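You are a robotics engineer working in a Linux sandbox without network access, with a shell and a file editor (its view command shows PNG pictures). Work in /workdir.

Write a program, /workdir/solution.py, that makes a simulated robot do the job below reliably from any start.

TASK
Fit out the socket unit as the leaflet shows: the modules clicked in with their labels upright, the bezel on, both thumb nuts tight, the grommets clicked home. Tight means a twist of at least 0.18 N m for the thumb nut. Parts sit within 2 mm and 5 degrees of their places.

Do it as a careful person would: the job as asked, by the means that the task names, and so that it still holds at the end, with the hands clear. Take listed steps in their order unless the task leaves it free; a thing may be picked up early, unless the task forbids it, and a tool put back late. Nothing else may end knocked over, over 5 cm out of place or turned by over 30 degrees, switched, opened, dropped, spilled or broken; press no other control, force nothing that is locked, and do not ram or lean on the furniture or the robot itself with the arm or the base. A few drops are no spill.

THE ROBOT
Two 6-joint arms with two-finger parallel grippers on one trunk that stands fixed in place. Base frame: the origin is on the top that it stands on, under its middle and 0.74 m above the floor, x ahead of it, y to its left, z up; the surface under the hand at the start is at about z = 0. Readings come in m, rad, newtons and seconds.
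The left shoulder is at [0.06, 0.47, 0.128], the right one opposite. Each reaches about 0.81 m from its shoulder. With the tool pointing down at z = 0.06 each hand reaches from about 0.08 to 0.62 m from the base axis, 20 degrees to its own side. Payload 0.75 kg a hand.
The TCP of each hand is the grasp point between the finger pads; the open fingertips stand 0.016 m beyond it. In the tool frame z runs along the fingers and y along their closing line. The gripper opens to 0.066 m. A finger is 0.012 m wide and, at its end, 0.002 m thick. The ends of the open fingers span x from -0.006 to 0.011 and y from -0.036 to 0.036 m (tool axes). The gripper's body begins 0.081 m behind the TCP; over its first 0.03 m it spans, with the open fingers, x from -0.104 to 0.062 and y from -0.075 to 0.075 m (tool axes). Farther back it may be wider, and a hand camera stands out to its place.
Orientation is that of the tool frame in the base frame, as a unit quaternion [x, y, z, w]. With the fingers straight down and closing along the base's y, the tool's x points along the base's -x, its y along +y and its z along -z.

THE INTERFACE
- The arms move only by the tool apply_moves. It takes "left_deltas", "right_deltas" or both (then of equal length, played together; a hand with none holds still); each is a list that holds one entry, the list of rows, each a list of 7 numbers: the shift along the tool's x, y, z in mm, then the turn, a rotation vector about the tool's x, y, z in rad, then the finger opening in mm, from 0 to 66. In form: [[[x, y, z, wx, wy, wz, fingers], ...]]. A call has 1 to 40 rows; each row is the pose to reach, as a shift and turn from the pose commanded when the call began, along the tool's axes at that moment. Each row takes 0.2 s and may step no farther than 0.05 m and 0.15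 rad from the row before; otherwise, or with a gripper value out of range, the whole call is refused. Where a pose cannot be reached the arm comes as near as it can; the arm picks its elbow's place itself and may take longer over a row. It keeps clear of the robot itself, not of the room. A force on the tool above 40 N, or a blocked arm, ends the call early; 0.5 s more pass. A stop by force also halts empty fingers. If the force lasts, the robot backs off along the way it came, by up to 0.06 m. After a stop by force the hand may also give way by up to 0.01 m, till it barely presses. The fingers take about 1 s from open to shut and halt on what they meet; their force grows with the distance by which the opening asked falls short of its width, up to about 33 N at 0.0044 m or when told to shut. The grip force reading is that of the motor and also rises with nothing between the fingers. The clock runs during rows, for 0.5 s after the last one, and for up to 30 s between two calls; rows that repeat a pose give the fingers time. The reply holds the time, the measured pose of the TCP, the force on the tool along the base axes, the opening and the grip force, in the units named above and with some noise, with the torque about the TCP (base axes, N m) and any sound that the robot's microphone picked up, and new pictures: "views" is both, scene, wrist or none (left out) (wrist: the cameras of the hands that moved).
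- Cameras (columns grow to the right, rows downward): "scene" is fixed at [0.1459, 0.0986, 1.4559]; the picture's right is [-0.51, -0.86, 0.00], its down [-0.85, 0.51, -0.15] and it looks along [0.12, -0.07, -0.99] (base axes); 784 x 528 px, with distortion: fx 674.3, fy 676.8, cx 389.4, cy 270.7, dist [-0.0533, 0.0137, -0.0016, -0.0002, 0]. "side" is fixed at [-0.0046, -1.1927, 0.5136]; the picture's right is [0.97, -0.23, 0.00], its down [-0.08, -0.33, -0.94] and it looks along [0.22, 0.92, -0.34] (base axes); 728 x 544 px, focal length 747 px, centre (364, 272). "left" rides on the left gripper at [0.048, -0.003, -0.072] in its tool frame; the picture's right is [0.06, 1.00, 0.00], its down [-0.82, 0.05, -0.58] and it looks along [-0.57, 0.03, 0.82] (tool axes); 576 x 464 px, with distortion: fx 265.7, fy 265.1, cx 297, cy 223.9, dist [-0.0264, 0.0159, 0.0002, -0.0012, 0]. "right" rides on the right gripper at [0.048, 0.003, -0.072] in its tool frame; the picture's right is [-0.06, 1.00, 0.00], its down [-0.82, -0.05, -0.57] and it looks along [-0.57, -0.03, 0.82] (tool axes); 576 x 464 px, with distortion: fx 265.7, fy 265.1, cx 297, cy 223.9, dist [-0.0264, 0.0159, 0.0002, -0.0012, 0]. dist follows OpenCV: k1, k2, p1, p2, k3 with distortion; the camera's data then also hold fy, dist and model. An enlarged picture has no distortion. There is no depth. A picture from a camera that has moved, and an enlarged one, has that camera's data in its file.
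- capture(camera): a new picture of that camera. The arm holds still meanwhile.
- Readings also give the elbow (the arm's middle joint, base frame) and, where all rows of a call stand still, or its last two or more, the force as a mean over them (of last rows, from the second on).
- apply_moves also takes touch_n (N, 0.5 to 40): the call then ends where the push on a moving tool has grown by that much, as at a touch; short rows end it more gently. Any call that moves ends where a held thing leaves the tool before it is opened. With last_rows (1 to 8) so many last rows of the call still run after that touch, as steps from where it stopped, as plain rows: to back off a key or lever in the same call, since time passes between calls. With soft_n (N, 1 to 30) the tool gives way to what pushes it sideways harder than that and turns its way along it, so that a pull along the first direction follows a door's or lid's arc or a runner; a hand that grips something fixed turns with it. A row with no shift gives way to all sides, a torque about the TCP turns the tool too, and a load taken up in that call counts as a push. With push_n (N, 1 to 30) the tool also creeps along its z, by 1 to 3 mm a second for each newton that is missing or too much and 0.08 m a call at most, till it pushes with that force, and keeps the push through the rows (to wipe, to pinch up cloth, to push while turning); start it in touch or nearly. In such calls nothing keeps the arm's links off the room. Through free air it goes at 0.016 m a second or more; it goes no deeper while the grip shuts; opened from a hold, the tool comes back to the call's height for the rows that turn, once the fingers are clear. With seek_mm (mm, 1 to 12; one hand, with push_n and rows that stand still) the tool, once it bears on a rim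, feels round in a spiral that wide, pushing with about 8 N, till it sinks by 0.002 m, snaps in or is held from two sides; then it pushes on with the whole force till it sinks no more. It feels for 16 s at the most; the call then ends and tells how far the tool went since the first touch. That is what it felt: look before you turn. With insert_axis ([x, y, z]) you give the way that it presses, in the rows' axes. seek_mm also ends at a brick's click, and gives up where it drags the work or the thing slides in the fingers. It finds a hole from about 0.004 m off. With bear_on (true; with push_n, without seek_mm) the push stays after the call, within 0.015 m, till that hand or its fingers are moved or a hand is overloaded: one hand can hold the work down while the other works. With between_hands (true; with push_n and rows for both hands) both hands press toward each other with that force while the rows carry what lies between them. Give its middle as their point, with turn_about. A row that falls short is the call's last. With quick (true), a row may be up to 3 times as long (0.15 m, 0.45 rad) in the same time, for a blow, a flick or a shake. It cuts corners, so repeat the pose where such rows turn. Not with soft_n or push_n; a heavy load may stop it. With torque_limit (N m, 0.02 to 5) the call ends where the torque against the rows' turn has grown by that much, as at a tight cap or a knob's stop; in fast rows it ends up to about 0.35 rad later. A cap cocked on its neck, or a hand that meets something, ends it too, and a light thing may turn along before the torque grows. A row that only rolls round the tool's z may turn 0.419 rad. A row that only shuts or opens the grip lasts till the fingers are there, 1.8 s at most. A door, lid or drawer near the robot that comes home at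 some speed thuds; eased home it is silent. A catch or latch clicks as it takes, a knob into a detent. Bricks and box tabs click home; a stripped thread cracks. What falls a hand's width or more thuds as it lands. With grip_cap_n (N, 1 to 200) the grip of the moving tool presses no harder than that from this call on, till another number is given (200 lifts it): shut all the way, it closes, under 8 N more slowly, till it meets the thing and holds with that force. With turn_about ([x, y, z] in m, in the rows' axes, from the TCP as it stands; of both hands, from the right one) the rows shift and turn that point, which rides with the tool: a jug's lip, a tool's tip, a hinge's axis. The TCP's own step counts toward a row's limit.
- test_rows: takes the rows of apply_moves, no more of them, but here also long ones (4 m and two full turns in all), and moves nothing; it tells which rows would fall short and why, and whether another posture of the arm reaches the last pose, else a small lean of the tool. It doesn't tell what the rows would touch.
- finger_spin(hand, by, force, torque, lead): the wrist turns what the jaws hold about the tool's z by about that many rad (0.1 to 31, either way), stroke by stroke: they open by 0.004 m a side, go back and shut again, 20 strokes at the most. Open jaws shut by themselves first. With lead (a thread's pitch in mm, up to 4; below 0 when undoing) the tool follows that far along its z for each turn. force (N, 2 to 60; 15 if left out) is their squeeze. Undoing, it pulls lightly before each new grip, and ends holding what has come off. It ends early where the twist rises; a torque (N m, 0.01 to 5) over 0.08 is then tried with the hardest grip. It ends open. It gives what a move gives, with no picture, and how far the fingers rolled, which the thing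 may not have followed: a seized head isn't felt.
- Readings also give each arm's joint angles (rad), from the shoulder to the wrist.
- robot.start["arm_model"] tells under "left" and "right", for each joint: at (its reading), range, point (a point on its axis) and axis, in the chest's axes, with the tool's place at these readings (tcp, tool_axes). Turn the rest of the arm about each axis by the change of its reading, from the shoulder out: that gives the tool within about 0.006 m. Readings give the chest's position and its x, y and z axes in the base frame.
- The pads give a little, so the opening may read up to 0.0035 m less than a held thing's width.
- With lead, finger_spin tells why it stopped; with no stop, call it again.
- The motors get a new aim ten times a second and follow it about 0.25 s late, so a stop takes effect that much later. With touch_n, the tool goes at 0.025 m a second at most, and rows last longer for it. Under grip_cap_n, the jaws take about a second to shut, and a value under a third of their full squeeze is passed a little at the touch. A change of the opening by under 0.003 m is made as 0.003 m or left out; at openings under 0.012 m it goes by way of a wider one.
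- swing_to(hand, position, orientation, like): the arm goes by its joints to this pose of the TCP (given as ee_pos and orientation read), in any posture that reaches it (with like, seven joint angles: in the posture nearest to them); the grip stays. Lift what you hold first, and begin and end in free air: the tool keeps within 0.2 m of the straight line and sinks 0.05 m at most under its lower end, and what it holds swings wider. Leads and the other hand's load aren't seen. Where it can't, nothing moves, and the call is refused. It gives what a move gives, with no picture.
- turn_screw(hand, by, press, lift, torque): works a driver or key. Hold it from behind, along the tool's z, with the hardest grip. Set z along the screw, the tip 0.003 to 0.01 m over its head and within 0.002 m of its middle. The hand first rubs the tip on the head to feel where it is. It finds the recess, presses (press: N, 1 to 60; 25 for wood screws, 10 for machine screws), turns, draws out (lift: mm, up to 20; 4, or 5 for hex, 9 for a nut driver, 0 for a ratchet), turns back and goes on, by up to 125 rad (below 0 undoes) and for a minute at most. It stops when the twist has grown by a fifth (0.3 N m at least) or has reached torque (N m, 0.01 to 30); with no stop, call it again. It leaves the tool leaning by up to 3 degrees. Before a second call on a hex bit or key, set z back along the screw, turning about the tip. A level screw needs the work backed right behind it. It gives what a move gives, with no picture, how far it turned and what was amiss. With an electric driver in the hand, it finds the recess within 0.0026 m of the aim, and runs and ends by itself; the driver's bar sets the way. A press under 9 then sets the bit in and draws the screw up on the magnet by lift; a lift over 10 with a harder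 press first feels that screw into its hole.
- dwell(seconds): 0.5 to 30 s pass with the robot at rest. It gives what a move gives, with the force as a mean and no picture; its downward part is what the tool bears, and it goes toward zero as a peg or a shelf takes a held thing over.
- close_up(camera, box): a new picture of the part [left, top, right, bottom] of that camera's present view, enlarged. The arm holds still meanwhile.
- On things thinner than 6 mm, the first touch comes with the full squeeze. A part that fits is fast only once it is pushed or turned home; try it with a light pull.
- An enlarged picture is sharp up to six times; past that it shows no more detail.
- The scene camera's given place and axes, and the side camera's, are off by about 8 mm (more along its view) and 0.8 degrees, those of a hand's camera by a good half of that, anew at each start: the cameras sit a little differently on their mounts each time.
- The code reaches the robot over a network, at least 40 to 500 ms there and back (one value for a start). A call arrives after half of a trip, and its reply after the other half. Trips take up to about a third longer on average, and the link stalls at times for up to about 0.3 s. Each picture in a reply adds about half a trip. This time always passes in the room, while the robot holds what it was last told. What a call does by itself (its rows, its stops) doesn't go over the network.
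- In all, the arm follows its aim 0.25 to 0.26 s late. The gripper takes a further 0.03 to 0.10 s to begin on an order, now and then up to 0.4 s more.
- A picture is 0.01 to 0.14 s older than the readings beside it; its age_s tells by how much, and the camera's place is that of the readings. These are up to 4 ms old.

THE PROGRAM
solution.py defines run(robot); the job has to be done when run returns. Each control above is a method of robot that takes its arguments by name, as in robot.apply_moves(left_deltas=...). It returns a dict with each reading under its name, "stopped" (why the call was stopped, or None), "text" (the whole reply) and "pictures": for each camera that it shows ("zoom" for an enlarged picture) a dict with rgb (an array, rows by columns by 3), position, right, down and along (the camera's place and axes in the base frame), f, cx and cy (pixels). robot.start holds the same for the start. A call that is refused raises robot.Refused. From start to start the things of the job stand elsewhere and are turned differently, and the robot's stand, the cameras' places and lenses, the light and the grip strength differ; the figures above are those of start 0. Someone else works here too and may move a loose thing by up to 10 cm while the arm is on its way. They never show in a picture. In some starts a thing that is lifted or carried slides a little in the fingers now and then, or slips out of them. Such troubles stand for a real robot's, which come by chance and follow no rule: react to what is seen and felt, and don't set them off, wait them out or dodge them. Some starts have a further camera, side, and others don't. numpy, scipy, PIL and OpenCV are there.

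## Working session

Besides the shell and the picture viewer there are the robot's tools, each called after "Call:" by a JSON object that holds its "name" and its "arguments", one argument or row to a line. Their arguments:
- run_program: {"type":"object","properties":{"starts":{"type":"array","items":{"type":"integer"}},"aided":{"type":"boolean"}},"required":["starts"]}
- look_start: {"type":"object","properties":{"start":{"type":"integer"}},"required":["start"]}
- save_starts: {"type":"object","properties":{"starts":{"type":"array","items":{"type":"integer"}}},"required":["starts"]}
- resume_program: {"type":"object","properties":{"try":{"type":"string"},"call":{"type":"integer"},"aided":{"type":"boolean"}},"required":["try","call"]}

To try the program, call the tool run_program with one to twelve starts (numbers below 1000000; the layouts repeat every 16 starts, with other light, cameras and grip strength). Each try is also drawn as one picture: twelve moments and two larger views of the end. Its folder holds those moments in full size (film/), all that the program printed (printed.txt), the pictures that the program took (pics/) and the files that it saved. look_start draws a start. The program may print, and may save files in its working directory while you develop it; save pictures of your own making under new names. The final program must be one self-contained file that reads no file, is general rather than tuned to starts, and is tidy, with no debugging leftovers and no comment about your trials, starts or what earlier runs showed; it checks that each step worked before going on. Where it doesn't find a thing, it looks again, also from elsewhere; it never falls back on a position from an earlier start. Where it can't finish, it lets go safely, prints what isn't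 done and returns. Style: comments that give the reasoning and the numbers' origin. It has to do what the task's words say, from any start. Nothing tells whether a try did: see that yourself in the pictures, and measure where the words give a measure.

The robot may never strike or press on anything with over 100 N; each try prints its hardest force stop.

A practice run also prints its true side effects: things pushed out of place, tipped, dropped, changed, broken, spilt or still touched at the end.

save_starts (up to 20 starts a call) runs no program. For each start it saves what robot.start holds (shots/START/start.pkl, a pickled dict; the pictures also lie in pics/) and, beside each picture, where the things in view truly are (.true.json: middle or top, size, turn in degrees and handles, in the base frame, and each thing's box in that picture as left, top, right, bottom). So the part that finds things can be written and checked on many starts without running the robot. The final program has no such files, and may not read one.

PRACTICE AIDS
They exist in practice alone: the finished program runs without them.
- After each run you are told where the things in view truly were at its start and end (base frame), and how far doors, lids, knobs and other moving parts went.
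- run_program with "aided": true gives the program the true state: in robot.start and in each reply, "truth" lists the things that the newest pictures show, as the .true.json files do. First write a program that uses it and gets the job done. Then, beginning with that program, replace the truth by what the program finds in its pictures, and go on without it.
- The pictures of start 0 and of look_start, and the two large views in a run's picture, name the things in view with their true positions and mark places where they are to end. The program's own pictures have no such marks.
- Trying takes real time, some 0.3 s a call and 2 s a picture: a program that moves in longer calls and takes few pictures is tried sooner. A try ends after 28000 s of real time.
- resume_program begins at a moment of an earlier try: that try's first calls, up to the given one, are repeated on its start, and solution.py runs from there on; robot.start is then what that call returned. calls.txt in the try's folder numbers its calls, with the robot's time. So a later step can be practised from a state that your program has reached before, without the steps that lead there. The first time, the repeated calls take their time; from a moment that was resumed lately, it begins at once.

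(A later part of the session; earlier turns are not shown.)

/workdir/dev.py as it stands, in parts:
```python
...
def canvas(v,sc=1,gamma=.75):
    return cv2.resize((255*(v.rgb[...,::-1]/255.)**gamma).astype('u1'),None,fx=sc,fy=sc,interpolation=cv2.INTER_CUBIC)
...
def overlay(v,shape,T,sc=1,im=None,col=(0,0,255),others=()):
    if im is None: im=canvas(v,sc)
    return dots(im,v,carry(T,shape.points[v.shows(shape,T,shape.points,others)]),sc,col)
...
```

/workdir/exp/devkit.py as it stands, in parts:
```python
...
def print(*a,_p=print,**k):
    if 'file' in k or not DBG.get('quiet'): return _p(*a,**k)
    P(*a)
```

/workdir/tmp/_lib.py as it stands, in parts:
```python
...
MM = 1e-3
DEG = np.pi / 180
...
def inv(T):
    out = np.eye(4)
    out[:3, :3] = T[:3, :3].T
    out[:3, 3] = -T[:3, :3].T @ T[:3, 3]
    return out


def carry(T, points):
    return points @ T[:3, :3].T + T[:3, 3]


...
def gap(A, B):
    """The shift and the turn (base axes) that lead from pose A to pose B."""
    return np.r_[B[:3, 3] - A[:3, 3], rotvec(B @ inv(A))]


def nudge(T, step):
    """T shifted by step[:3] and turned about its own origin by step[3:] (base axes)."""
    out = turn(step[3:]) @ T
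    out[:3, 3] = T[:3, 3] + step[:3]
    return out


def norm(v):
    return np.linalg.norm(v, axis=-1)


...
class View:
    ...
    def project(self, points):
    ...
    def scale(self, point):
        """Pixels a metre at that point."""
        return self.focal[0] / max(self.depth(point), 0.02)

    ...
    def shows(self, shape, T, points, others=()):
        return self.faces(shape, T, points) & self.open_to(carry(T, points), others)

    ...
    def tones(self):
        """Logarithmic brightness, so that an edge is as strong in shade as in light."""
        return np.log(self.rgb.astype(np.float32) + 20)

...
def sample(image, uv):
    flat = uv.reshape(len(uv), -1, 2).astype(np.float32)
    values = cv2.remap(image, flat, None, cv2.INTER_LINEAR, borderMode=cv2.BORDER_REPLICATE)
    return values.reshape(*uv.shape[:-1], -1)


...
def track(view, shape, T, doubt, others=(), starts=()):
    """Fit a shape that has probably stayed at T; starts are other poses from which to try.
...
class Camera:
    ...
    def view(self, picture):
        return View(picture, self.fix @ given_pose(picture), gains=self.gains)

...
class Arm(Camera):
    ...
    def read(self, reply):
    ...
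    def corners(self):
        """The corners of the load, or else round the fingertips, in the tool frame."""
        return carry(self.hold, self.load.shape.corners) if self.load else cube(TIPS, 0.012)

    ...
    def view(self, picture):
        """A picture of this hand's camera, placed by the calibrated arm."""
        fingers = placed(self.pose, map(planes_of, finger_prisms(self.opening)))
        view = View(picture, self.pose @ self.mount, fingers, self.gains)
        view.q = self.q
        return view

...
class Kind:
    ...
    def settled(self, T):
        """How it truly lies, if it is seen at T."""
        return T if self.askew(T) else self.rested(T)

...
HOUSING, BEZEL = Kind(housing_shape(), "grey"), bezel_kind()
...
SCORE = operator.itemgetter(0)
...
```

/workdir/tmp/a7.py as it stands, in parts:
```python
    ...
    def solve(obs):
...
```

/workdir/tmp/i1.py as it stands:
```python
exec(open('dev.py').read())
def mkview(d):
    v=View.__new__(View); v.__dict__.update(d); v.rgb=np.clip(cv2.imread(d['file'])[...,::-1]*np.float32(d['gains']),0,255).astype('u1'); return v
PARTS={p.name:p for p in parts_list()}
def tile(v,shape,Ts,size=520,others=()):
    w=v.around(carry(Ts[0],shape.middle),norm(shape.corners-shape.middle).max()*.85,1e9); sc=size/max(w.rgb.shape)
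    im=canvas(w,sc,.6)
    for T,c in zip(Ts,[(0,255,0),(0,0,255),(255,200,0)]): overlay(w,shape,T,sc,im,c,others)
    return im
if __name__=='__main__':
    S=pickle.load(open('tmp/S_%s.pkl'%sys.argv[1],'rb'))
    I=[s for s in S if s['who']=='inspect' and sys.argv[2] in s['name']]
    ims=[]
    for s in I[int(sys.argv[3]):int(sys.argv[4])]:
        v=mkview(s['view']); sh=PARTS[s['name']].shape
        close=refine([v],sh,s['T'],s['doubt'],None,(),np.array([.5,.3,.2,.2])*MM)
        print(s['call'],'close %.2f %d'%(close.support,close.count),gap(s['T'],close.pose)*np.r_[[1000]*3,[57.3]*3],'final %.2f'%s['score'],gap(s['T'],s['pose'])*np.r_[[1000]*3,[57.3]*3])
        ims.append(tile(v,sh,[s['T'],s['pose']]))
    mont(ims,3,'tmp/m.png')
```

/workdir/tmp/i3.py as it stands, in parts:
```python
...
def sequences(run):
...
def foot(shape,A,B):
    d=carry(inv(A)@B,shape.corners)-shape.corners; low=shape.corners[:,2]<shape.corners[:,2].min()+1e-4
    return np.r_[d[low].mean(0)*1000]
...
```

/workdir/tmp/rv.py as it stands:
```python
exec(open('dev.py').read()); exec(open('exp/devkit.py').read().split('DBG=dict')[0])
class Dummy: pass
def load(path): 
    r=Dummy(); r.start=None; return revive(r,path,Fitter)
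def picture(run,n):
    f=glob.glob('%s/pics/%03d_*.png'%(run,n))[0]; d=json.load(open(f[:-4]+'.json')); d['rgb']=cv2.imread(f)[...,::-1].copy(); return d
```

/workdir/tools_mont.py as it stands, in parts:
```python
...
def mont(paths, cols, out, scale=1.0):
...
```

```bash
cd /workdir; cat > tmp/i4.py <<'E'
exec(open('tmp/i3.py').read().split("if __name__")[0])
from scipy.optimize import least_squares
def face_grid(shape):
    x,y,_=shape.corners.max(axis=0)-1*MM
    return np.stack(np.meshgrid(np.arange(-x,x,.2*MM),np.arange(-y,y,.2*MM),[0],indexing='ij'),axis=-1)[:,:,0]
def follow_face(before,pose0,view,T,shape,dbt):
    grid=face_grid(shape)
    def pattern(tones,v,pose,blur):
        t=sample(tones,v.project(carry(pose,grid)))[...,0]
        return cv2.GaussianBlur(t,(0,0),blur)-cv2.GaussianBlur(t,(0,0),6)
    a,b=before.tones().mean(-1),view.tones().mean(-1); T0=T; stiff=np.linalg.inv(dbt)
    seen=np.all([v.shows(shape,p,grid[::5,::5].reshape(-1,3)) for v,p in((before,pose0),(view,T))],axis=0).reshape(grid[::5,::5].shape[:2])
    seen=cv2.resize(cv2.erode(seen.astype('u1'),np.ones((3,3))),grid.shape[1::-1],interpolation=0)>0
    if seen.sum()<2000: return 0,T
    def unit(x): x=x[seen]; return x/(norm(x)+1e-9)
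    for blur in(3,3,3,1.5,1.5,1.5,1,1):
        want=unit(pattern(a,before,pose0,blur)); now=unit(pattern(b,view,T,blur))
        h=np.r_[[.05*MM]*3,[.1*DEG]*3]
        J=np.stack([(unit(pattern(b,view,nudge(T,s),blur))-now)/s.sum() for s in np.diag(h)],axis=1)/ERR
        T=nudge(T,np.linalg.solve(J.T@J+stiff,J.T@(want-now)/ERR+stiff@gap(T,T0)))
    return want@now,T
ERR=.02
if __name__=='__main__':
  R=[]
  for run in sys.argv[1:]:
    for seq in sequences(run):
        if 'module' not in seq[0]['name']: continue
        sh=PARTS[seq[0]['name']].shape; v0=mkview(seq[0]['view']); C0=C=inv(v0.pose)@seq[0]['pose']; tr=[]
        for s in seq[2:]:
            v=mkview(s['view']); T=v.pose@C
            f=track(v,sh,T,s['doubt'],(),[x@inv(s['T'])@T for x in s['starts']])
            c,pose=max((follow_face(v0,seq[0]['pose'],v,x,sh,s['doubt']) for x in(T,f.pose)),key=SCORE)
            C=inv(v.pose)@(pose if c>.7 else f.pose); tr.append((c,foot(sh,C0,C)))
        old=foot(sh,C0,inv(seq[-1]['view']['pose'])@seq[-1]['pose']); R.append((run,seq[0]['name'],old,tr[-1][1],min(t[0] for t in tr)))
        if max(norm(old[:2]),*(norm(t[1][:2]) for t in tr))>.7 or R[-1][-1]<.8: print(run,seq[0]['call'],seq[0]['name'][:12],'old',old,'new',*['%.2f %s'%t for t in tr],flush=True)
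  print(len(R),np.percentile([norm(r[2][:2]) for r in R],[50,90,97,100]),np.percentile([norm(r[3][:2]) for r in R],[50,90,97,100]),np.percentile([r[4] for r in R],[0,3,10,50]))
E
timeout 570 python tmp/i4.py $(ls tmp/S_*.pkl | sed 's/tmp.S_//; s/.pkl//')
```

```text
Traceback (most recent call last):
  File "/workdir/tmp/i4.py", line 1, in <module>
    exec(open('tmp/i3.py').read().split("if __name__")[0])
    ~~~~^^^^^^^^^^^^^^^^^^^^^^^^^^^^^^^^^^^^^^^^^^^^^^^^^^
  File "<string>", line 1
    exec(open('tmp/i1.py').read().split("
                                        ^
SyntaxError: unterminated string literal (detected at line 1)
```

```bash
cd /workdir; sed -i "1s/.*/exec(open('tmp\/i3.py').read().split('\\\\nif __name__')[0])/" tmp/i4.py; head -1 tmp/i4.py; timeout 570 python tmp/i4.py $(ls tmp/S_*.pkl | sed 's/tmp.S_//; s/.pkl//')
```

```text
exec(open('tmp/i3.py').read().split('\nif __name__')[0])
035_start62 164 first mains  old [ 0.7  -0.04 -5.04] new 0.79 [ 0.36  0.16 -5.15] 0.78 [ 0.88  0.26 -4.8 ]
035_start62 210 switch modul old [ 0.01  0.16 -0.  ] new 0.87 [-0.75 -0.61  0.48] 0.87 [-0.51 -0.64  0.36]
035_start62 337 charging mod old [ 0.14 -0.16 -0.23] new 0.68 [ 0.17  0.03 -0.12] 0.70 [ 0.14 -0.16 -0.23]
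035_start62 452 laptop modul old [-0.32  0.03  0.07] new 0.95 [-0.1  -0.8   0.45] 0.95 [-0.19 -0.65  0.44]
035_start62 539 video module old [11.54 -0.78  4.72] new 0.97 [ 0.11 -0.12  0.09] 0.97 [ 0.03 -0.33  0.18] 0.97 [ 0.01 -0.41  0.31] 0.97 [ 0.1  -0.47  0.25]
035_start62 736 blue network old [3.74 1.44 1.52] new 0.97 [1.3  0.25 0.71] 0.96 [4.71 1.83 2.12]
035_start62 841 blue network old [-0.22 -2.81  1.57] new 0.99 [ 0.01 -0.33 -0.11] 0.99 [-0.44 -1.3   0.3 ] 0.99 [-0.68 -1.34  0.2 ] 0.99 [-0.31 -1.89  0.7 ]
035_start62 1055 blue network old [ 0.4  -0.29  3.48] new 0.86 [-0.58 -1.52  1.14] 0.89 [ 0.83 -1.52  1.32] 0.89 [-0.31 -1.98  4.99]
035_start63 125 first mains  old [-0.18 -0.32  0.31] new 0.82 [-1.09 -0.44  0.92] 0.82 [-1.33 -0.4   1.15]
035_start63 176 first mains  old [ 0.14 -0.04  0.08] new 0.96 [ 0.61 -0.05  0.42] 0.96 [ 0.77 -0.08  0.52]
035_start63 222 switch modul old [ 0.03 -0.    0.08] new 0.92 [0.64 0.18 0.42] 0.91 [0.8  0.19 0.6 ]
035_start63 429 laptop modul old [ 0.14 -1.05  0.52] new 0.97 [-0.4   0.17 -0.11] 0.97 [-0.3   0.25 -0.17]
035_start63 628 video module old [-0.08  0.04  0.42] new 0.92 [ 1.09 -0.79  1.07] 0.92 [ 1.67 -0.97  1.11]
035_start64 112 first mains  old [ 1.49 -0.17  0.4 ] new 0.87 [-1.54  0.61  1.06] 0.86 [-1.62  0.42  1.09]
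035_start64 168 first mains  old [ 0.32 -0.4   0.59] new 0.75 [ 0.33  1.   -0.23] 0.74 [0.47 0.66 0.04]
035_start64 224 switch modul old [ 0.31  0.45 -0.29] new 0.91 [0.37 0.72 0.16] 0.90 [0.36 0.51 0.  ]
035_start64 365 laptop modul old [-0.08 -0.05  0.35] new 0.93 [ 1.18 -0.11 -0.68] 0.92 [ 1.42 -0.5  -0.56]
035_start64 441 video module old [0.36 0.26 0.05] new 0.94 [-0.4   2.15 -1.26] 0.93 [-0.27  2.49 -1.21]
035_start64 522 blue network old [-0.5  -0.02  0.06] new 0.93 [ 1.94 -0.84 -0.67] 0.93 [ 2.19 -1.17 -0.65]
035_start65 202 first mains  old [-0.09  0.17  0.09] new 0.78 [1.38 0.43 1.15] 0.76 [1.87 0.49 1.48]
035_start65 331 charging mod old [ 0.19  0.37 -0.05] new 0.95 [0.77 0.11 0.62] 0.96 [0.96 0.06 0.71]
035_start65 406 laptop modul old [ 0.22  0.24 -0.03] new 0.94 [0.94 0.09 0.55] 0.94 [1.12 0.15 0.66]
035_start65 504 video module old [ 0.12  0.32 -0.13] new 0.96 [ 1.11 -0.16  0.81] 0.95 [ 1.07 -0.14  0.79]
035_start65 593 blue network old [ 0.16  0.28 -0.18] new 0.96 [0.95 0.12 0.62] 0.95 [1.22 0.06 0.82]
035_start65 676 yellow netwo old [ 0.16  0.29 -0.09] new 0.97 [0.81 0.04 0.52] 0.96 [1.05 0.21 0.55]
035_start65 743 audio module old [0.32 0.29 0.22] new 0.93 [0.6  0.19 0.3 ] 0.93 [0.66 0.34 0.27]
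035_start66 183 first mains  old [-0.39  0.04  0.4 ] new 0.66 [-0.33  0.07  0.37] 0.65 [-0.39  0.04  0.4 ]
035_start66 324 charging mod old [-0.05  0.48  0.02] new 0.78 [-0.49  0.51 -1.51] 0.78 [-0.42  0.55 -1.57]
035_start66 395 laptop modul old [ 0.58  0.42 -0.03] new 0.97 [ 0.69  0.15 -0.57] 0.97 [ 0.61  0.36 -0.61]
035_start66 542 blue network old [ 0.62  0.43 -0.04] new 0.98 [ 0.84  0.16 -0.72] 0.98 [ 0.72  0.17 -0.63]
035_start66 622 yellow netwo old [-0.1   0.2  -0.13] new 0.90 [-0.96  1.35 -0.65] 0.91 [-1.18  1.7  -0.4 ]
035_start67 188 first mains  old [ 0.03  0.05 -0.11] new 0.92 [0.26 0.67 0.09] 0.92 [0.04 0.69 0.11]
035_start67 266 switch modul old [0.12 0.12 0.11] new 0.89 [0.63 0.22 0.33] 0.89 [0.65 0.26 0.35]
035_start68 131 first mains  old [-0.25 -0.19  0.29] new 0.82 [-1.51  0.09  1.16] 0.83 [-1.06  0.01  0.85]
035_start68 191 first mains  old [0.25 0.18 0.46] new 0.76 [0.2  0.4  0.49] 0.76 [-0.21  0.33  0.27]
035_start68 253 switch modul old [ 0.01  0.24 -0.1 ] new 0.79 [-0.82 -0.76  0.77] 0.78 [-0.79 -0.95  0.84]
035_start68 448 laptop modul old [-0.04  0.08  0.1 ] new 0.94 [ 0.1  -1.43  0.74] 0.94 [ 0.16 -1.48  0.81]
035_start68 522 video module old [-0.07  0.21  0.31] new 0.96 [-0.26 -1.68  0.93] 0.96 [-0.18 -1.62  0.93]
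035_start68 596 blue network old [ 0.1   0.3  -0.33] new 0.98 [1.3  0.19 0.82] 0.97 [1.36 0.17 0.89]
035_start68 666 yellow netwo old [-0.28  0.23  0.29] new 0.92 [ 0.38 -2.79  1.56] 0.93 [ 0.16 -2.71  1.59]
035_start68 731 audio module old [-0.17 -0.43  0.29] new 0.94 [-0.11  0.68 -0.46] 0.94 [-0.15  0.92 -0.62]
035_start74 158 first mains  old [-0.31 -0.31  0.46] new 0.73 [ 0.12 -0.21  0.41] 0.72 [-1.21 -0.19  1.27]
035_start74 283 charging mod old [ 0.23  0.22 -0.35] new 0.96 [ 0.67  0.57 -0.11] 0.96 [ 0.65  0.62 -0.13]
042_start79 115 first mains  old [-0.2  -0.02  0.33] new 0.82 [-1.29  0.19  1.15] 0.82 [-1.7   0.26  1.43]
042_start79 158 first mains  old [0.18 0.02 0.17] new 0.95 [ 0.76 -0.08  0.56] 0.95 [ 0.75 -0.07  0.53]
042_start79 201 switch modul old [0.36 0.17 0.21] new 0.90 [0.56 0.45 0.22] 0.90 [0.57 0.36 0.26] 0.90 [0.55 0.38 0.27]
042_start79 289 charging mod old [ 0.24 -1.55  0.94] new 0.96 [-0.01  0.33 -0.28] 0.96 [ 0.01  0.38 -0.29] 0.96 [-0.08  0.23 -0.21] 0.96 [-0.01  0.29 -0.28]
042_start79 391 laptop modul old [ 0.03 -2.39 -0.66] new 0.94 [-0.37  0.27 -2.14] 0.95 [-0.23  0.59 -2.34] 0.94 [-0.33  0.95 -2.65]
042_start79 478 video module old [-0.11 -1.12 -4.09] new 0.95 [-0.19 -0.05 -4.5 ] 0.95 [-0.12  0.12 -4.6 ]
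042_start79 553 blue network old [-0.06 -2.57 -4.08] new 0.95 [-0.58 -0.23 -5.48] 0.95 [-0.49 -0.68 -5.16] 0.95 [-0.57 -0.78 -5.12] 0.95 [-0.7  -0.72 -5.1 ] 0.95 [-0.64 -0.63 -5.19]
042_start80 114 first mains  old [-0.18  0.08 -4.87] new 0.85 [-2.39  0.05 -3.88] 0.84 [-2.46  0.06 -3.85]
042_start80 165 first mains  old [-0.04 -0.19  0.31] new 0.75 [-0.34  0.59  0.12] 0.75 [-0.34  0.52  0.18]
042_start80 324 charging mod old [-0.38  0.3   0.66] new 0.93 [ 2.18 -0.39 -1.08] 0.93 [ 2.03 -0.44 -1.14]
042_start80 401 laptop modul old [0.12 1.65 1.19] new 0.98 [0.11 0.07 0.04] 0.98 [ 0.08 -0.08 -0.02]
042_start80 478 video module old [ 0.11 -0.35  0.04] new 0.92 [-1.41  1.64 -1.49] 0.92 [-1.17  2.02 -1.5 ]
042_start80 564 blue network old [0.29 0.67 0.72] new 0.94 [ 1.29  0.28 -1.13] 0.94 [ 1.23  0.36 -1.11]
042_start80 638 yellow netwo old [1.74 2.84 2.13] new 0.98 [-0.2  -0.17 -0.13] 0.98 [-0.31 -0.04  0.  ]
042_start81 109 first mains  old [-0.2  -0.23  0.39] new 0.77 [-1.23 -0.64  1.13] 0.76 [-0.87 -0.65  0.98]
042_start81 297 charging mod old [ 0.1   0.13 -0.03] new 0.96 [0.67 0.3  0.31] 0.96 [0.82 0.36 0.3 ]
042_start81 461 video module old [ 0.05  0.21 -0.04] new 0.98 [0.78 0.1  0.42] 0.97 [0.74 0.06 0.44]
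042_start82 162 first mains  old [-0.41 -0.02  0.37] new 0.65 [-0.4   0.1   0.41] 0.65 [-0.41  0.09  0.4 ] 0.65 [-0.41 -0.02  0.37]
042_start82 308 charging mod old [ 0.03  0.28 -0.14] new 0.88 [-0.86  0.17 -0.87] 0.88 [-1.42 -0.13 -0.85]
042_start82 533 blue network old [-0.78 -0.15  0.56] new 0.97 [ 0.74  0.33 -0.71] 0.97 [ 0.62  0.33 -0.68]
042_start82 624 yellow netwo old [0.33 0.12 0.08] new 0.90 [-1.07 -1.67  0.18] 0.90 [-1.02 -1.79  0.24]
042_start83 162 first mains  old [ 0.07  0.04 -0.08] new 0.93 [0.37 0.72 0.17] 0.93 [0.22 0.63 0.15]
042_start83 242 switch modul old [0.14 0.01 0.17] new 0.89 [0.73 0.24 0.42] 0.89 [0.8  0.22 0.53]
042_start84 112 first mains  old [-0.28 -0.32  0.36] new 0.84 [-1.15 -0.21  1.03] 0.83 [-1.52 -0.14  1.32]
042_start84 158 first mains  old [0.32 0.11 0.45] new 0.78 [1.02 0.4  1.12] 0.76 [1.56 0.54 1.47]
042_start84 373 laptop modul old [-0.02 -0.1  -0.07] new 0.95 [-0.15 -0.74  0.48] 0.94 [-0.   -0.73  0.42]
042_start84 443 video module old [0.41 0.05 0.24] new 0.96 [ 0.02 -1.13  0.47] 0.95 [-0.4  -1.22  0.8 ]
042_start84 511 blue network old [ 0.05  0.27 -0.12] new 0.98 [1.13 0.07 0.73] 0.98 [1.34 0.17 0.83]
042_start84 580 yellow netwo old [-1.08 -0.05  0.35] new 0.92 [ 0.69 -2.59  1.17] 0.92 [ 0.6  -2.62  1.29]
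042_start85 112 first mains  old [-0.17 -0.19  0.14] new 0.62 [-0.21 -0.18  0.18] 0.63 [-0.17 -0.19  0.14]
042_start85 166 first mains  old [-0.21 -0.03  0.19] new 0.58 [-0.19 -0.01  0.18] 0.60 [-0.22 -0.02  0.19]
042_start85 318 charging mod old [-1.16 -0.08 -2.96] new 0.96 [-0.06 -0.14 -4.16] 0.96 [-0.1  -0.14 -4.15]
042_start85 397 laptop modul old [-0.2   0.23  0.39] new 0.95 [ 0.67  0.28 -0.63] 0.95 [ 0.88  0.3  -0.76]
042_start85 576 blue network old [-1.   -0.08  0.48] new 0.97 [ 0.85  0.3  -0.83] 0.97 [ 0.82  0.23 -0.76]
042_start85 645 yellow netwo old [-0.54  0.06  0.16] new 0.97 [ 0.72  0.24 -0.66] 0.97 [ 0.67  0.26 -0.66]
128 [ 0.32  1.02  2.62 11.57] [0.66 1.92 2.48 5.05] [0.58 0.68 0.78 0.95]
```

```bash
cd /workdir; cat > tmp/i5.py <<'E'
exec(open('tmp/i3.py').read().split('\nif __name__')[0])
R=[]
for run in sys.argv[1:]:
    for seq in sequences(run):
        sh=PARTS[seq[0]['name']].shape; C0=C=inv(seq[0]['view']['pose'])@seq[0]['pose']; tr=[]
        top=sh.corners[sh.corners[:,2]>-2*MM]
        for s in seq[2:]:
            v=mkview(s['view']); T=v.pose@C
            f=track(v,sh,T,s['doubt'],(),[x@inv(s['T'])@T for x in s['starts']])
            d=(v.project(carry(f.pose,top))-v.project(carry(T,top)))/v.scale(T[:3,3])*1000
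            mid,mx=norm(d.mean(0)),norm(d).max()
            tr.append((f.support,mid,mx,foot(sh,C0,inv(v.pose)@f.pose)))
            if mid>.6: C=inv(v.pose)@f.pose
        R.append((run,seq[0]['name'],tr,foot(sh,C0,C)))
        if max(max(norm(t[3][:2])/.8,t[1]/.4) for t in tr)>1: print(run,seq[0]['call'],seq[0]['name'][:12],'%.2f'%seq[0]['score'],*['| %.2f %.2f %.2f %s'%t for t in tr],flush=True)
print(len(R),np.percentile([t[1] for r in R for t in r[2]],[50,80,90,95]))
E
timeout 570 python tmp/i5.py $(ls tmp/S_*.pkl | sed 's/tmp.S_//; s/.pkl//'); cat tmp/replay_all.txt | wc -l
```

```text
035_start62 164 first mains  0.75 | 0.74 2.28 3.28 [ 0.71  0.07 -5.12] | 0.75 0.03 0.09 [ 0.7  -0.04 -5.04]
035_start62 736 blue network 0.81 | 0.79 0.01 0.16 [ 0.13  0.28 -0.08] | 0.79 0.91 2.17 [3.7  1.42 1.54]
035_start62 841 blue network 0.83 | 0.77 0.24 0.88 [-0.08 -1.66  0.6 ] | 0.79 0.33 1.20 [-0.33 -1.92  0.66] | 0.80 0.43 1.53 [-0.63 -2.25  0.79] | 0.78 0.72 1.88 [-0.19 -2.67  1.46]
035_start62 1055 blue network 0.80 | 0.77 0.24 0.47 [-0.23 -0.03 -0.07] | 0.76 0.29 0.49 [ 1.18 -0.08  0.04] | 0.77 1.93 2.42 [ 0.4  -0.29  3.47]
035_start63 429 laptop modul 0.83 | 0.74 0.07 0.13 [-0.3  -0.22  0.25] | 0.78 0.26 0.57 [ 0.15 -1.05  0.52]
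035_start63 706 blue network 0.84 | 0.78 0.69 1.14 [-0.56 -0.32 -1.73] | 0.79 0.10 0.19 [-0.35 -0.38 -1.71]
035_start63 784 yellow netwo 0.83 | 0.77 1.12 1.81 [ 0.03 -0.57 -3.  ] | 0.76 0.02 0.05 [-0.14 -0.56 -2.98]
035_start63 929 bezel 0.74 | 0.79 0.33 1.02 [ 0.01 -0.02 -0.27] | 0.80 0.60 1.80 [-0.03  0.03 -0.38]
035_start64 112 first mains  0.66 | 0.67 0.35 0.91 [ 1.47 -0.19  0.46] | 0.69 0.26 0.75 [ 1.48 -0.04  0.4 ]
035_start64 714 bezel 0.80 | 0.76 0.42 3.03 [ 0.13  0.09 -0.44] | 0.77 0.28 1.63 [ 0.16  0.06 -0.46]
035_start65 784 bezel 0.76 | 0.79 19.41 116.62 [ 0.19  0.02 -0.07] | 0.80 4.28 26.11 [ 0.4   0.01 -0.06]
035_start66 752 bezel 0.75 | 0.83 386.07 2328.62 [-2.41  0.06  0.42] | 0.83 3.42 12.64 [-2.55  0.06  0.42]
035_start67 764 bezel 0.77 | 0.78 0.82 4.42 [ 0.11  0.   -0.31] | 0.79 0.07 0.20 [ 0.13  0.04 -0.36]
035_start68 731 audio module 0.82 | 0.73 0.23 0.42 [-0.71 -0.39  0.35] | 0.74 0.23 0.40 [-0.06 -0.42  0.29]
035_start68 775 bezel 0.79 | 0.81 12.22 78.55 [ 0.34 -0.01  0.04] | 0.80 1.04 8.84 [ 0.41 -0.01  0.04]
042_start79 289 charging mod 0.82 | 0.68 0.25 0.58 [ 0.05 -0.51  0.38] | 0.71 0.24 0.49 [-0.14 -0.43  0.31] | 0.66 0.25 0.55 [ 0.17 -0.47  0.33] | 0.70 0.30 0.78 [ 0.23 -1.55  0.94]
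042_start79 391 laptop modul 0.81 | 0.67 0.79 1.09 [-0.21 -0.37 -1.65] | 0.64 0.13 0.34 [-0.24 -1.01 -1.34] | 0.67 0.05 0.09 [-0.15 -0.38 -1.64]
042_start79 478 video module 0.80 | 0.75 1.91 2.58 [-0.06 -0.62 -4.27] | 0.73 0.12 0.29 [-0.12 -1.12 -4.1 ]
042_start79 553 blue network 0.81 | 0.64 1.76 2.69 [-0.13 -1.16 -4.24] | 0.72 0.22 0.30 [-0.11 -1.02 -4.88] | 0.68 0.23 0.35 [ 0.04 -1.   -4.96] | 0.74 0.13 0.50 [-0.24 -2.59 -4.12] | 0.70 0.19 0.37 [-0.44 -1.06 -4.96]
042_start80 114 first mains  0.73 | 0.76 1.53 2.61 [-0.65  0.15 -4.64] | 0.74 0.16 0.38 [-0.18  0.09 -4.87]
042_start81 743 bezel 0.79 | 0.81 1.10 4.32 [ 0.03  0.01 -0.11] | 0.82 0.63 2.23 [ 0.06  0.02 -0.17]
042_start82 748 bezel 0.66 | 0.68 5.00 20.23 [0.31 0.05 0.17] | 0.68 1.14 4.47 [0.   0.05 0.12]
042_start83 712 bezel 0.79 | 0.77 4.69 13.98 [ 0.9  -0.03 -0.12] | 0.80 1.81 7.05 [ 0.57 -0.03 -0.1 ]
042_start84 580 yellow netwo 0.81 | 0.80 0.30 0.40 [-0.36  0.07  0.28] | 0.77 0.32 0.56 [-1.08 -0.03  0.34]
042_start84 702 bezel 0.80 | 0.81 3.37 13.71 [ 0.04 -0.01  0.03] | 0.81 223.43 1805.68 [ 0.07 -0.02 -0.07]
042_start85 318 charging mod 0.83 | 0.80 1.61 2.11 [-1.07 -0.09 -3.14] | 0.77 0.03 0.06 [-1.16 -0.09 -2.96]
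042_start85 486 video module 0.84 | 0.77 2.33 2.95 [-1.19  0.08 -4.92] | 0.78 0.08 0.19 [-0.6  -0.25 -4.97]
042_start85 576 blue network 0.83 | 0.77 0.16 0.24 [-0.26  0.1   0.12] | 0.77 0.22 0.38 [-1.   -0.1   0.48]
042_start85 753 bezel 0.76 | 0.70 8.83 26.09 [-2.05  0.16 -0.52] | 0.68 1.99 5.21 [-2.67  0.17 -0.61]
042_start85 848 bezel 0.80 | 0.82 2.22 11.29 [0.38 0.03 0.04] | 0.81 4.67 23.55 [ 0.3   0.04 -0.02]
042_start85 1030 first thumb  0.82 | 0.77 1.31 1.42 [ 0.11 -0.02 -2.42] | 0.78 0.03 0.05 [ 0.01 -0.05 -2.5 ]
042_start85 1127 first gromme 0.74 | 0.73 0.47 0.76 [-0.57 -0.44 -0.14] | 0.75 0.46 0.73 [-0.62 -0.41 -0.1 ]
042_start86 561 blue network 0.81 | 0.70 0.20 0.26 [ 0.01 -0.34  0.45] | 0.66 0.22 0.42 [-0.1  -1.02  0.71] | 0.68 0.19 0.30 [-0.24 -0.35  0.4 ]
042_start86 723 audio module 0.78 | 0.71 0.23 0.44 [-0.8  -0.46  0.81] | 0.72 0.18 0.29 [-0.33 -0.15  0.4 ]
042_start86 772 bezel 0.70 | 0.78 8.79 51.90 [0.25 0.11 0.11] | 0.77 4.87 20.49 [0.08 0.08 0.08]
197 [0.1  0.24 0.35 1.69]
7
```

```bash
cd /workdir; sed -n 402,470p runs/042_start85/out.txt | grep "inspect\|sight\|lower\|seek\|measure" | cut -c1-110; cat > tmp/i6.py <<'E'
exec(open('tmp/i1.py').read().split("if __name__")[0])
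S=pickle.load(open('tmp/S_042_start85.pkl','rb'))
I=[s for s in S if s['who']=='inspect' and s['name']=='bezel']
ims=[]
for s in [I[k] for k in(0,2,3,4,7,-2)]:
    v=mkview(s['view']); im=canvas(v,.95,.7); overlay(v,BEZEL.shape,s['T'],.95,im,(0,255,0)); overlay(v,BEZEL.shape,s['pose'],.95,im,(0,0,255)); ims.append(im)
mont(ims,3,'tmp/m.png')
E
python tmp/i6.py
```

```text
    216 measure bezel 0.84 [ 0.5  -1.12 -3.66  0.16  0.12  0.2 ]
    217 inspect 0.76 [-0.67  1.26  0.72  0.28 -0.47 -0.05]
    218 inspect 0.76 [-0.25 -1.48 -0.38  0.16  0.14 -0.12]
    219 measure_housing housing 0.69 [ 1.31 -0.31  0.45 -0.87  0.1  -0.07]
    220 inspect 0.70 [-0.05 -0.71 -0.17  0.08  0.08 -0.02]
    221 sight 0.70 [-0.23  0.23 -0.39  0.05  0.13 -0.16]
    222 inspect 0.68 [-0.05 -0.51 -0.07  0.1   0.   -0.  ]
    223 sight 0.71 [ 0.07 -0.09  0.15  0.   -0.06 -0.03]
   lower 0.011 [ 0.93  1.02 17.37  6.42  0.7   2.51] [-0.5 -3.2 15.2]
   seek [ 1.48 -4.45  8.87] [-3.1 -3.3 -7.2] stops so far: 1, the hardest at 40 N
   lower 0.0074 [ 0.76 -0.62  9.48  1.42  2.22 -8.78] [ -5.7 -10.9  -1. ]
    224 inspect 0.49 [-0.76 -6.48  1.34  2.57 -0.7  -0.16]
    225 inspect 0.60 [ 0.13 -0.41 -1.27  1.33  0.34  0.15]
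    226 measure_housing housing 0.70 [-1.39  1.58 -1.28 -0.54  0.59  0.43]
    227 inspect 0.65 [ 0.04  0.51 -0.87  1.65  0.31 -0.07]
    228 sight 0.73 [-0.03  0.45  0.79  0.24 -0.11 -0.23]
    229 inspect 0.68 [-0.01  0.12 -0.15  0.08 -0.1  -0.02]
    230 sight 0.72 [ 0.31 -0.21 -0.27  0.1  -0.2  -0.06]
   lower 0.011 [ 0.79  1.84 17.82  7.01 -1.2   5.6 ] [ 0.4  0.8 16.6]
   seek [ 7.19 -6.6  18.12] [-1.2 -2.1 -5.6] stops so far: 1, the hardest at 40 N
    231 inspect 0.70 [ 0.16  1.85  0.78  0.38  0.16 -0.11]
    232 measure_housing housing 0.68 [-4.08  3.26 -0.56 -0.32  0.32  0.22]
    233 inspect 0.71 [-0.02 -0.35 -0.05 -0.04  0.02 -0.05]
    234 sight 0.73 [ 0.37  0.17  0.5   0.26 -0.24 -0.14]
    235 inspect 0.67 [ 0.02 -0.12  0.02  0.05 -0.05  0.03]
    236 sight 0.72 [ 0.09 -0.17 -0.07  0.03 -0.18 -0.06]
   lower 0.011 [ 0.73  0.91 17.64 10.31 -1.47  0.92] [ 1.  -0.3 17. ]
   seek [ 1.06  1.7  17.56] [-1.6 -3.6 -6.5] stops so far: 1, the hardest at 40 N
    237 inspect 0.60 [ 0.09 -0.14 -1.79 -0.55 -0.37  0.21]
    238 measure_housing housing 0.68 [ 0.2  -0.41  0.78 -0.38 -0.15  0.59]
    239 inspect 0.64 [-0.08 -1.   -1.92 -0.23 -1.96  0.07]
    240 sight 0.74 [-0.69 -0.03 -0.65  0.24  0.18 -0.48]
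    241 inspect 0.63 [ 0.02  0.09  0.12  0.05 -0.29  0.  ]
    242 sight 0.72 [ 0.02 -0.1   0.29  0.22  0.1  -0.15]
   lower 0.011 [-0.01  0.3  14.92  8.27  3.36  5.05] [ 0.4  0.6 14.7]
   lower 0.0082 [ 0.17  0.7  14.49 11.29 -2.6   2.97] [ 1.7 -1.7 18.1]
    243 inspect 0.67 [-0.01 -0.86 -0.71 -1.49 -1.63  0.19]
    244 measure_housing housing 0.69 [ 0.5   0.65  0.39  0.8  -0.79  0.11]
    249 measure_housing housing 0.70 [-0.26 -0.17  0.21 -0.28  0.46  0.02]
```

View /workdir/tmp/m.png

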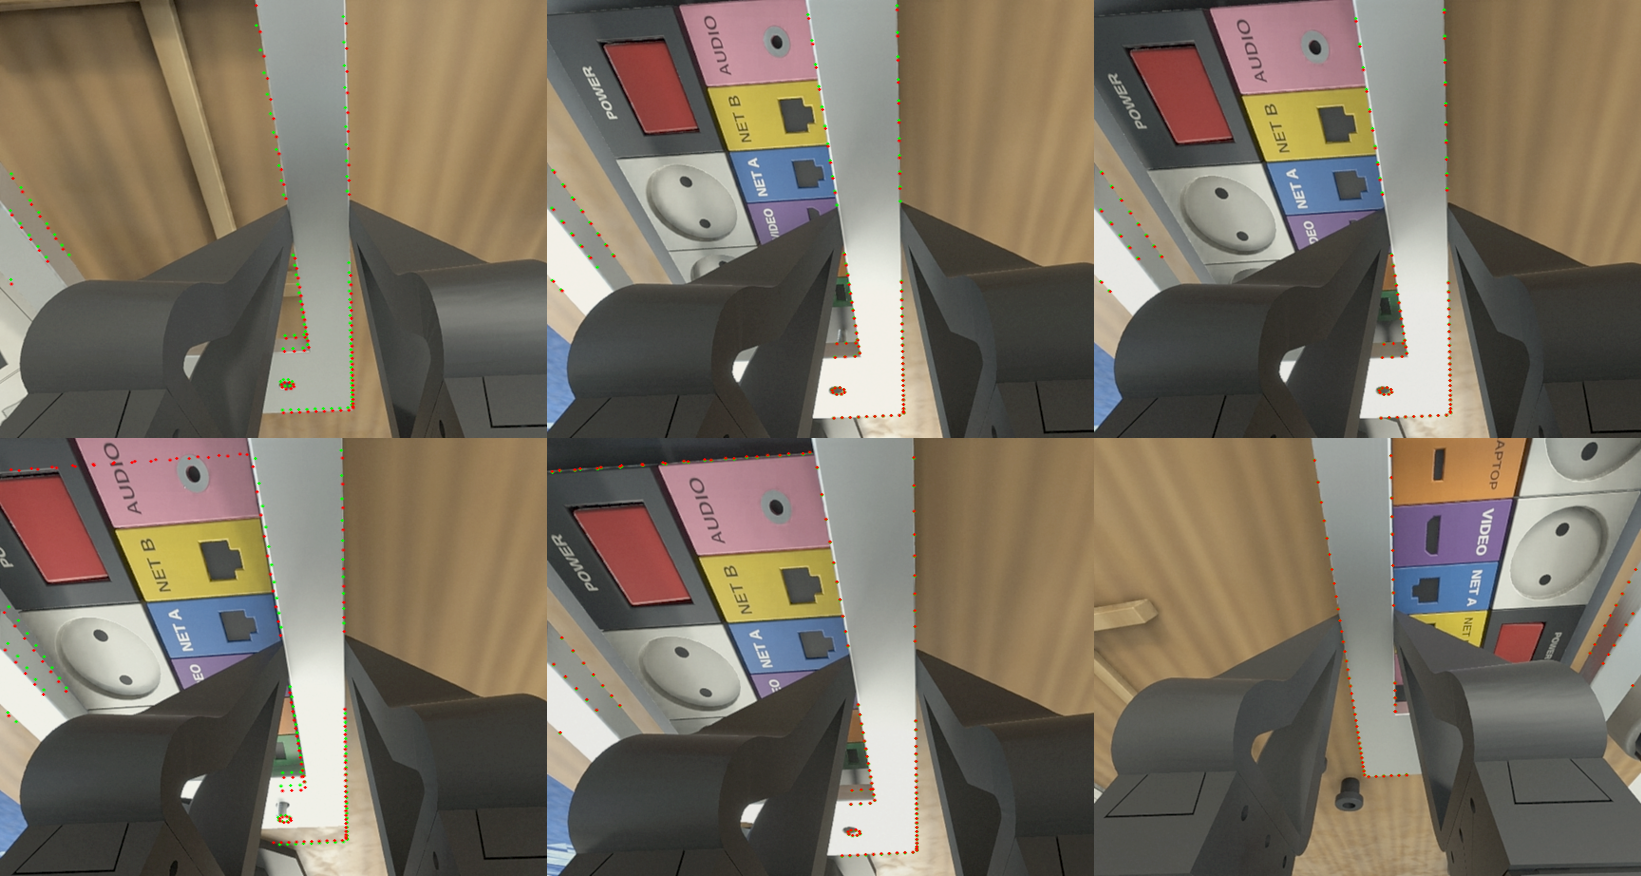

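```bash
cd /workdir; cat > tmp/i7.py <<'E'
exec(open('tmp/rv.py').read())
for f in sorted(glob.glob('tmp/S_*.pkl')):
    run=f[6:-4]; S=pickle.load(open(f,'rb')); L=pickle.load(open('runs/%s/log.pkl'%run,'rb'))
    try: b=load('runs/%s/state_s.pkl'%run)
    except Exception as e: print(run,e); continue
    for i,s in enumerate(S):
        if s['name']=='bezel' and s['who']=='inspect' and S[i-1]['who']=='measure':
            c=s['call']; arm=next(a for a in b.arms if a.name==L[c-1][1]['camera'])
            g=next(j for j in range(c-2,c-12,-1) if L[j][0]=='apply_moves' and L[j][2][arm.name+'_gripper_width']<.024 and L[j-1][2][arm.name+'_gripper_width']>.028)
            arm.read(L[g-1][2]); h0=inv(arm.pose)@BEZEL.settled(S[i-1]['pose'])
            out=[]; j=i
            while j<len(S) and S[j]['who'] in('inspect','sight','measure_housing') and (S[j]['who']!='measure_housing' or j<i+3):
                if S[j]['who']=='inspect':
                    tool=S[j]['view']['pose']@inv(arm.mount); h=inv(tool)@S[j]['pose']; out.append('%.2f:%5.1f'%(S[j]['score'],(h[0,3]-h0[0,3])*1000))
                    if j==i: out.insert(0,'ideal %.1f'%(((inv(tool)@S[j]['T'])[0,3]-h0[0,3])*1000))
                j+=1
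            print(run,*out)
E
timeout 300 python tmp/i7.py; grep -A14 "^bezel \(left\|right\)" runs/035_*/out.txt runs/042_*/out.txt | grep "lower 0.011\|seek" | cut -c1-90
```

```text
035_start63 ideal 0.5 0.74:  0.5 0.76:  0.6 0.79:  0.5 0.80:  0.5 0.76:  0.5
035_start64 ideal 0.1 0.80: -0.2 0.76:  0.0 0.76: -0.0 0.77: -0.0 0.78: -0.1
035_start65 ideal -0.9 0.76: -0.7 0.78: -0.6 0.79: -0.5 0.80: -0.3 0.81: -0.4
035_start66 ideal -0.4 0.75: -2.9 0.82: -0.5 0.83: -0.4 0.83: -0.3 0.82:  0.9
035_start67 ideal 0.6 0.77:  0.1 0.75:  0.0 0.78: -0.0 0.79: -0.0 0.75:  0.0
035_start68 ideal 0.4 0.79: -0.6 0.79: -0.4 0.81: -0.2 0.80: -0.1 0.79:  0.2
042_start81 ideal -0.3 0.79: -0.2 0.78: -0.2 0.81: -0.2 0.82: -0.2 0.82: -0.1
042_start82 ideal -1.0 0.66: -3.1 0.74:  0.2 0.79:  0.4 0.78:  0.9 0.77:  1.1
042_start83 ideal -0.2 0.79: -2.0 0.75: -2.2 0.77: -2.9 0.80: -2.6 0.79: -3.0
042_start84 ideal -0.1 0.80: -1.0 0.79: -0.8 0.81: -1.0 0.81: -0.9 0.82: -1.0
042_start85 ideal -0.1 0.76: -1.3 0.76: -2.8 0.70: -3.5 0.68: -4.1 0.49:-10.6 0.60:-10.9
042_start85 ideal 0.8 0.80:  0.3 0.80:  1.0 0.82:  0.1 0.81:  0.1 0.78:  0.8
042_start86 ideal -0.4 0.70: -1.9 0.76: -1.7 0.78: -2.1 0.77: -1.9 0.78: -1.6
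runs/035_start63/out.txt-   lower 0.011 [ 0.36 -0.07 11.76  1.14 -1.35  6.72] [-0.1 -1.2 -
runs/035_start64/out.txt-   lower 0.011 [-0.52 -0.13 10.27 -5.09  0.39  0.48] [-0.3  2.   
runs/035_start65/out.txt-   lower 0.011 [-0.45 -0.2  10.32  2.95  0.84  1.03] [0.5 1.5 0.3
runs/035_start66/out.txt-   lower 0.011 [ 0.92 -0.22 10.71  3.35  0.93 -1.57] [ 1.4 -0.7 -
runs/035_start67/out.txt-   lower 0.011 [ 0.87  0.85 10.19  3.45  0.12  2.41] [-0.5 -1.  -
runs/035_start68/out.txt-   lower 0.011 [-0.57  0.65 10.62  0.5  -0.6  -0.38] [0.5 1.7 0.7
runs/042_start81/out.txt-   lower 0.011 [ 1.19 -0.42 11.04  1.92  2.22  3.13] [1.2 0.7 0.7
runs/042_start82/out.txt-   lower 0.011 [ 0.06 -0.85 10.89 -8.27  0.09 -0.73] [ 0.3 -1.2  
runs/042_start83/out.txt-   lower 0.011 [ 1.18 -0.2  17.82 -6.78 -9.26 -1.56] [-0.5 -7.  1
runs/042_start83/out.txt-   seek [ 0.26 -1.82  5.35] [-0.4  1.5 -6.1] 
runs/042_start84/out.txt-   lower 0.011 [-0.56  0.22 10.04 -3.83  2.82 -1.  ] [ 0.9 23.3 -
runs/042_start85/out.txt-   lower 0.011 [ 0.93  1.02 17.37  6.42  0.7   2.51] [-0.5 -3.2 1
runs/042_start85/out.txt-   seek [ 1.48 -4.45  8.87] [-3.1 -3.3 -7.2] stops so far: 1, the
runs/042_start85/out.txt-   lower 0.011 [ 0.79  1.84 17.82  7.01 -1.2   5.6 ] [ 0.4  0.8 1
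runs/042_start85/out.txt-   seek [ 7.19 -6.6  18.12] [-1.2 -2.1 -5.6] stops so far: 1, the
runs/042_start85/out.txt-   lower 0.011 [ 0.73  0.91 17.64 10.31 -1.47  0.92] [ 1.  -0.3 1
runs/042_start85/out.txt-   seek [ 1.06  1.7  17.56] [-1.6 -3.6 -6.5] stops so far: 1, the
runs/042_start85/out.txt-   lower 0.011 [-0.01  0.3  14.92  8.27  3.36  5.05] [ 0.4  0.6 1
runs/042_start85/out.txt-   lower 0.011 [ 0.31  0.2  10.64 -3.81 -0.47 -0.22] [-0.4  0.6  
runs/042_start86/out.txt-   lower 0.011 [-0.03 -0.96 10.42 -6.32  1.44 -1.24] [-0.3 -2.4  
runs/042_start87/out.txt-   lower 0.011 [-0.38 -0.29 11.36 -3.71 -1.32 -2.24] [-0.5 -1.   
runs/042_start88/out.txt-   lower 0.011 [ 0.3  -0.5  10.    3.92  2.    2.46] [ 0.9 -1.   
runs/042_start89/out.txt-   lower 0.011 [ 0.08  0.3   7.75  1.23  1.04 -2.09] [ 0.9 -1.5 -
runs/042_start91/out.txt-   lower 0.011 [ 0.54  0.   11.33 -1.87  1.15 -4.37] [ 0.5 -2.  -
```

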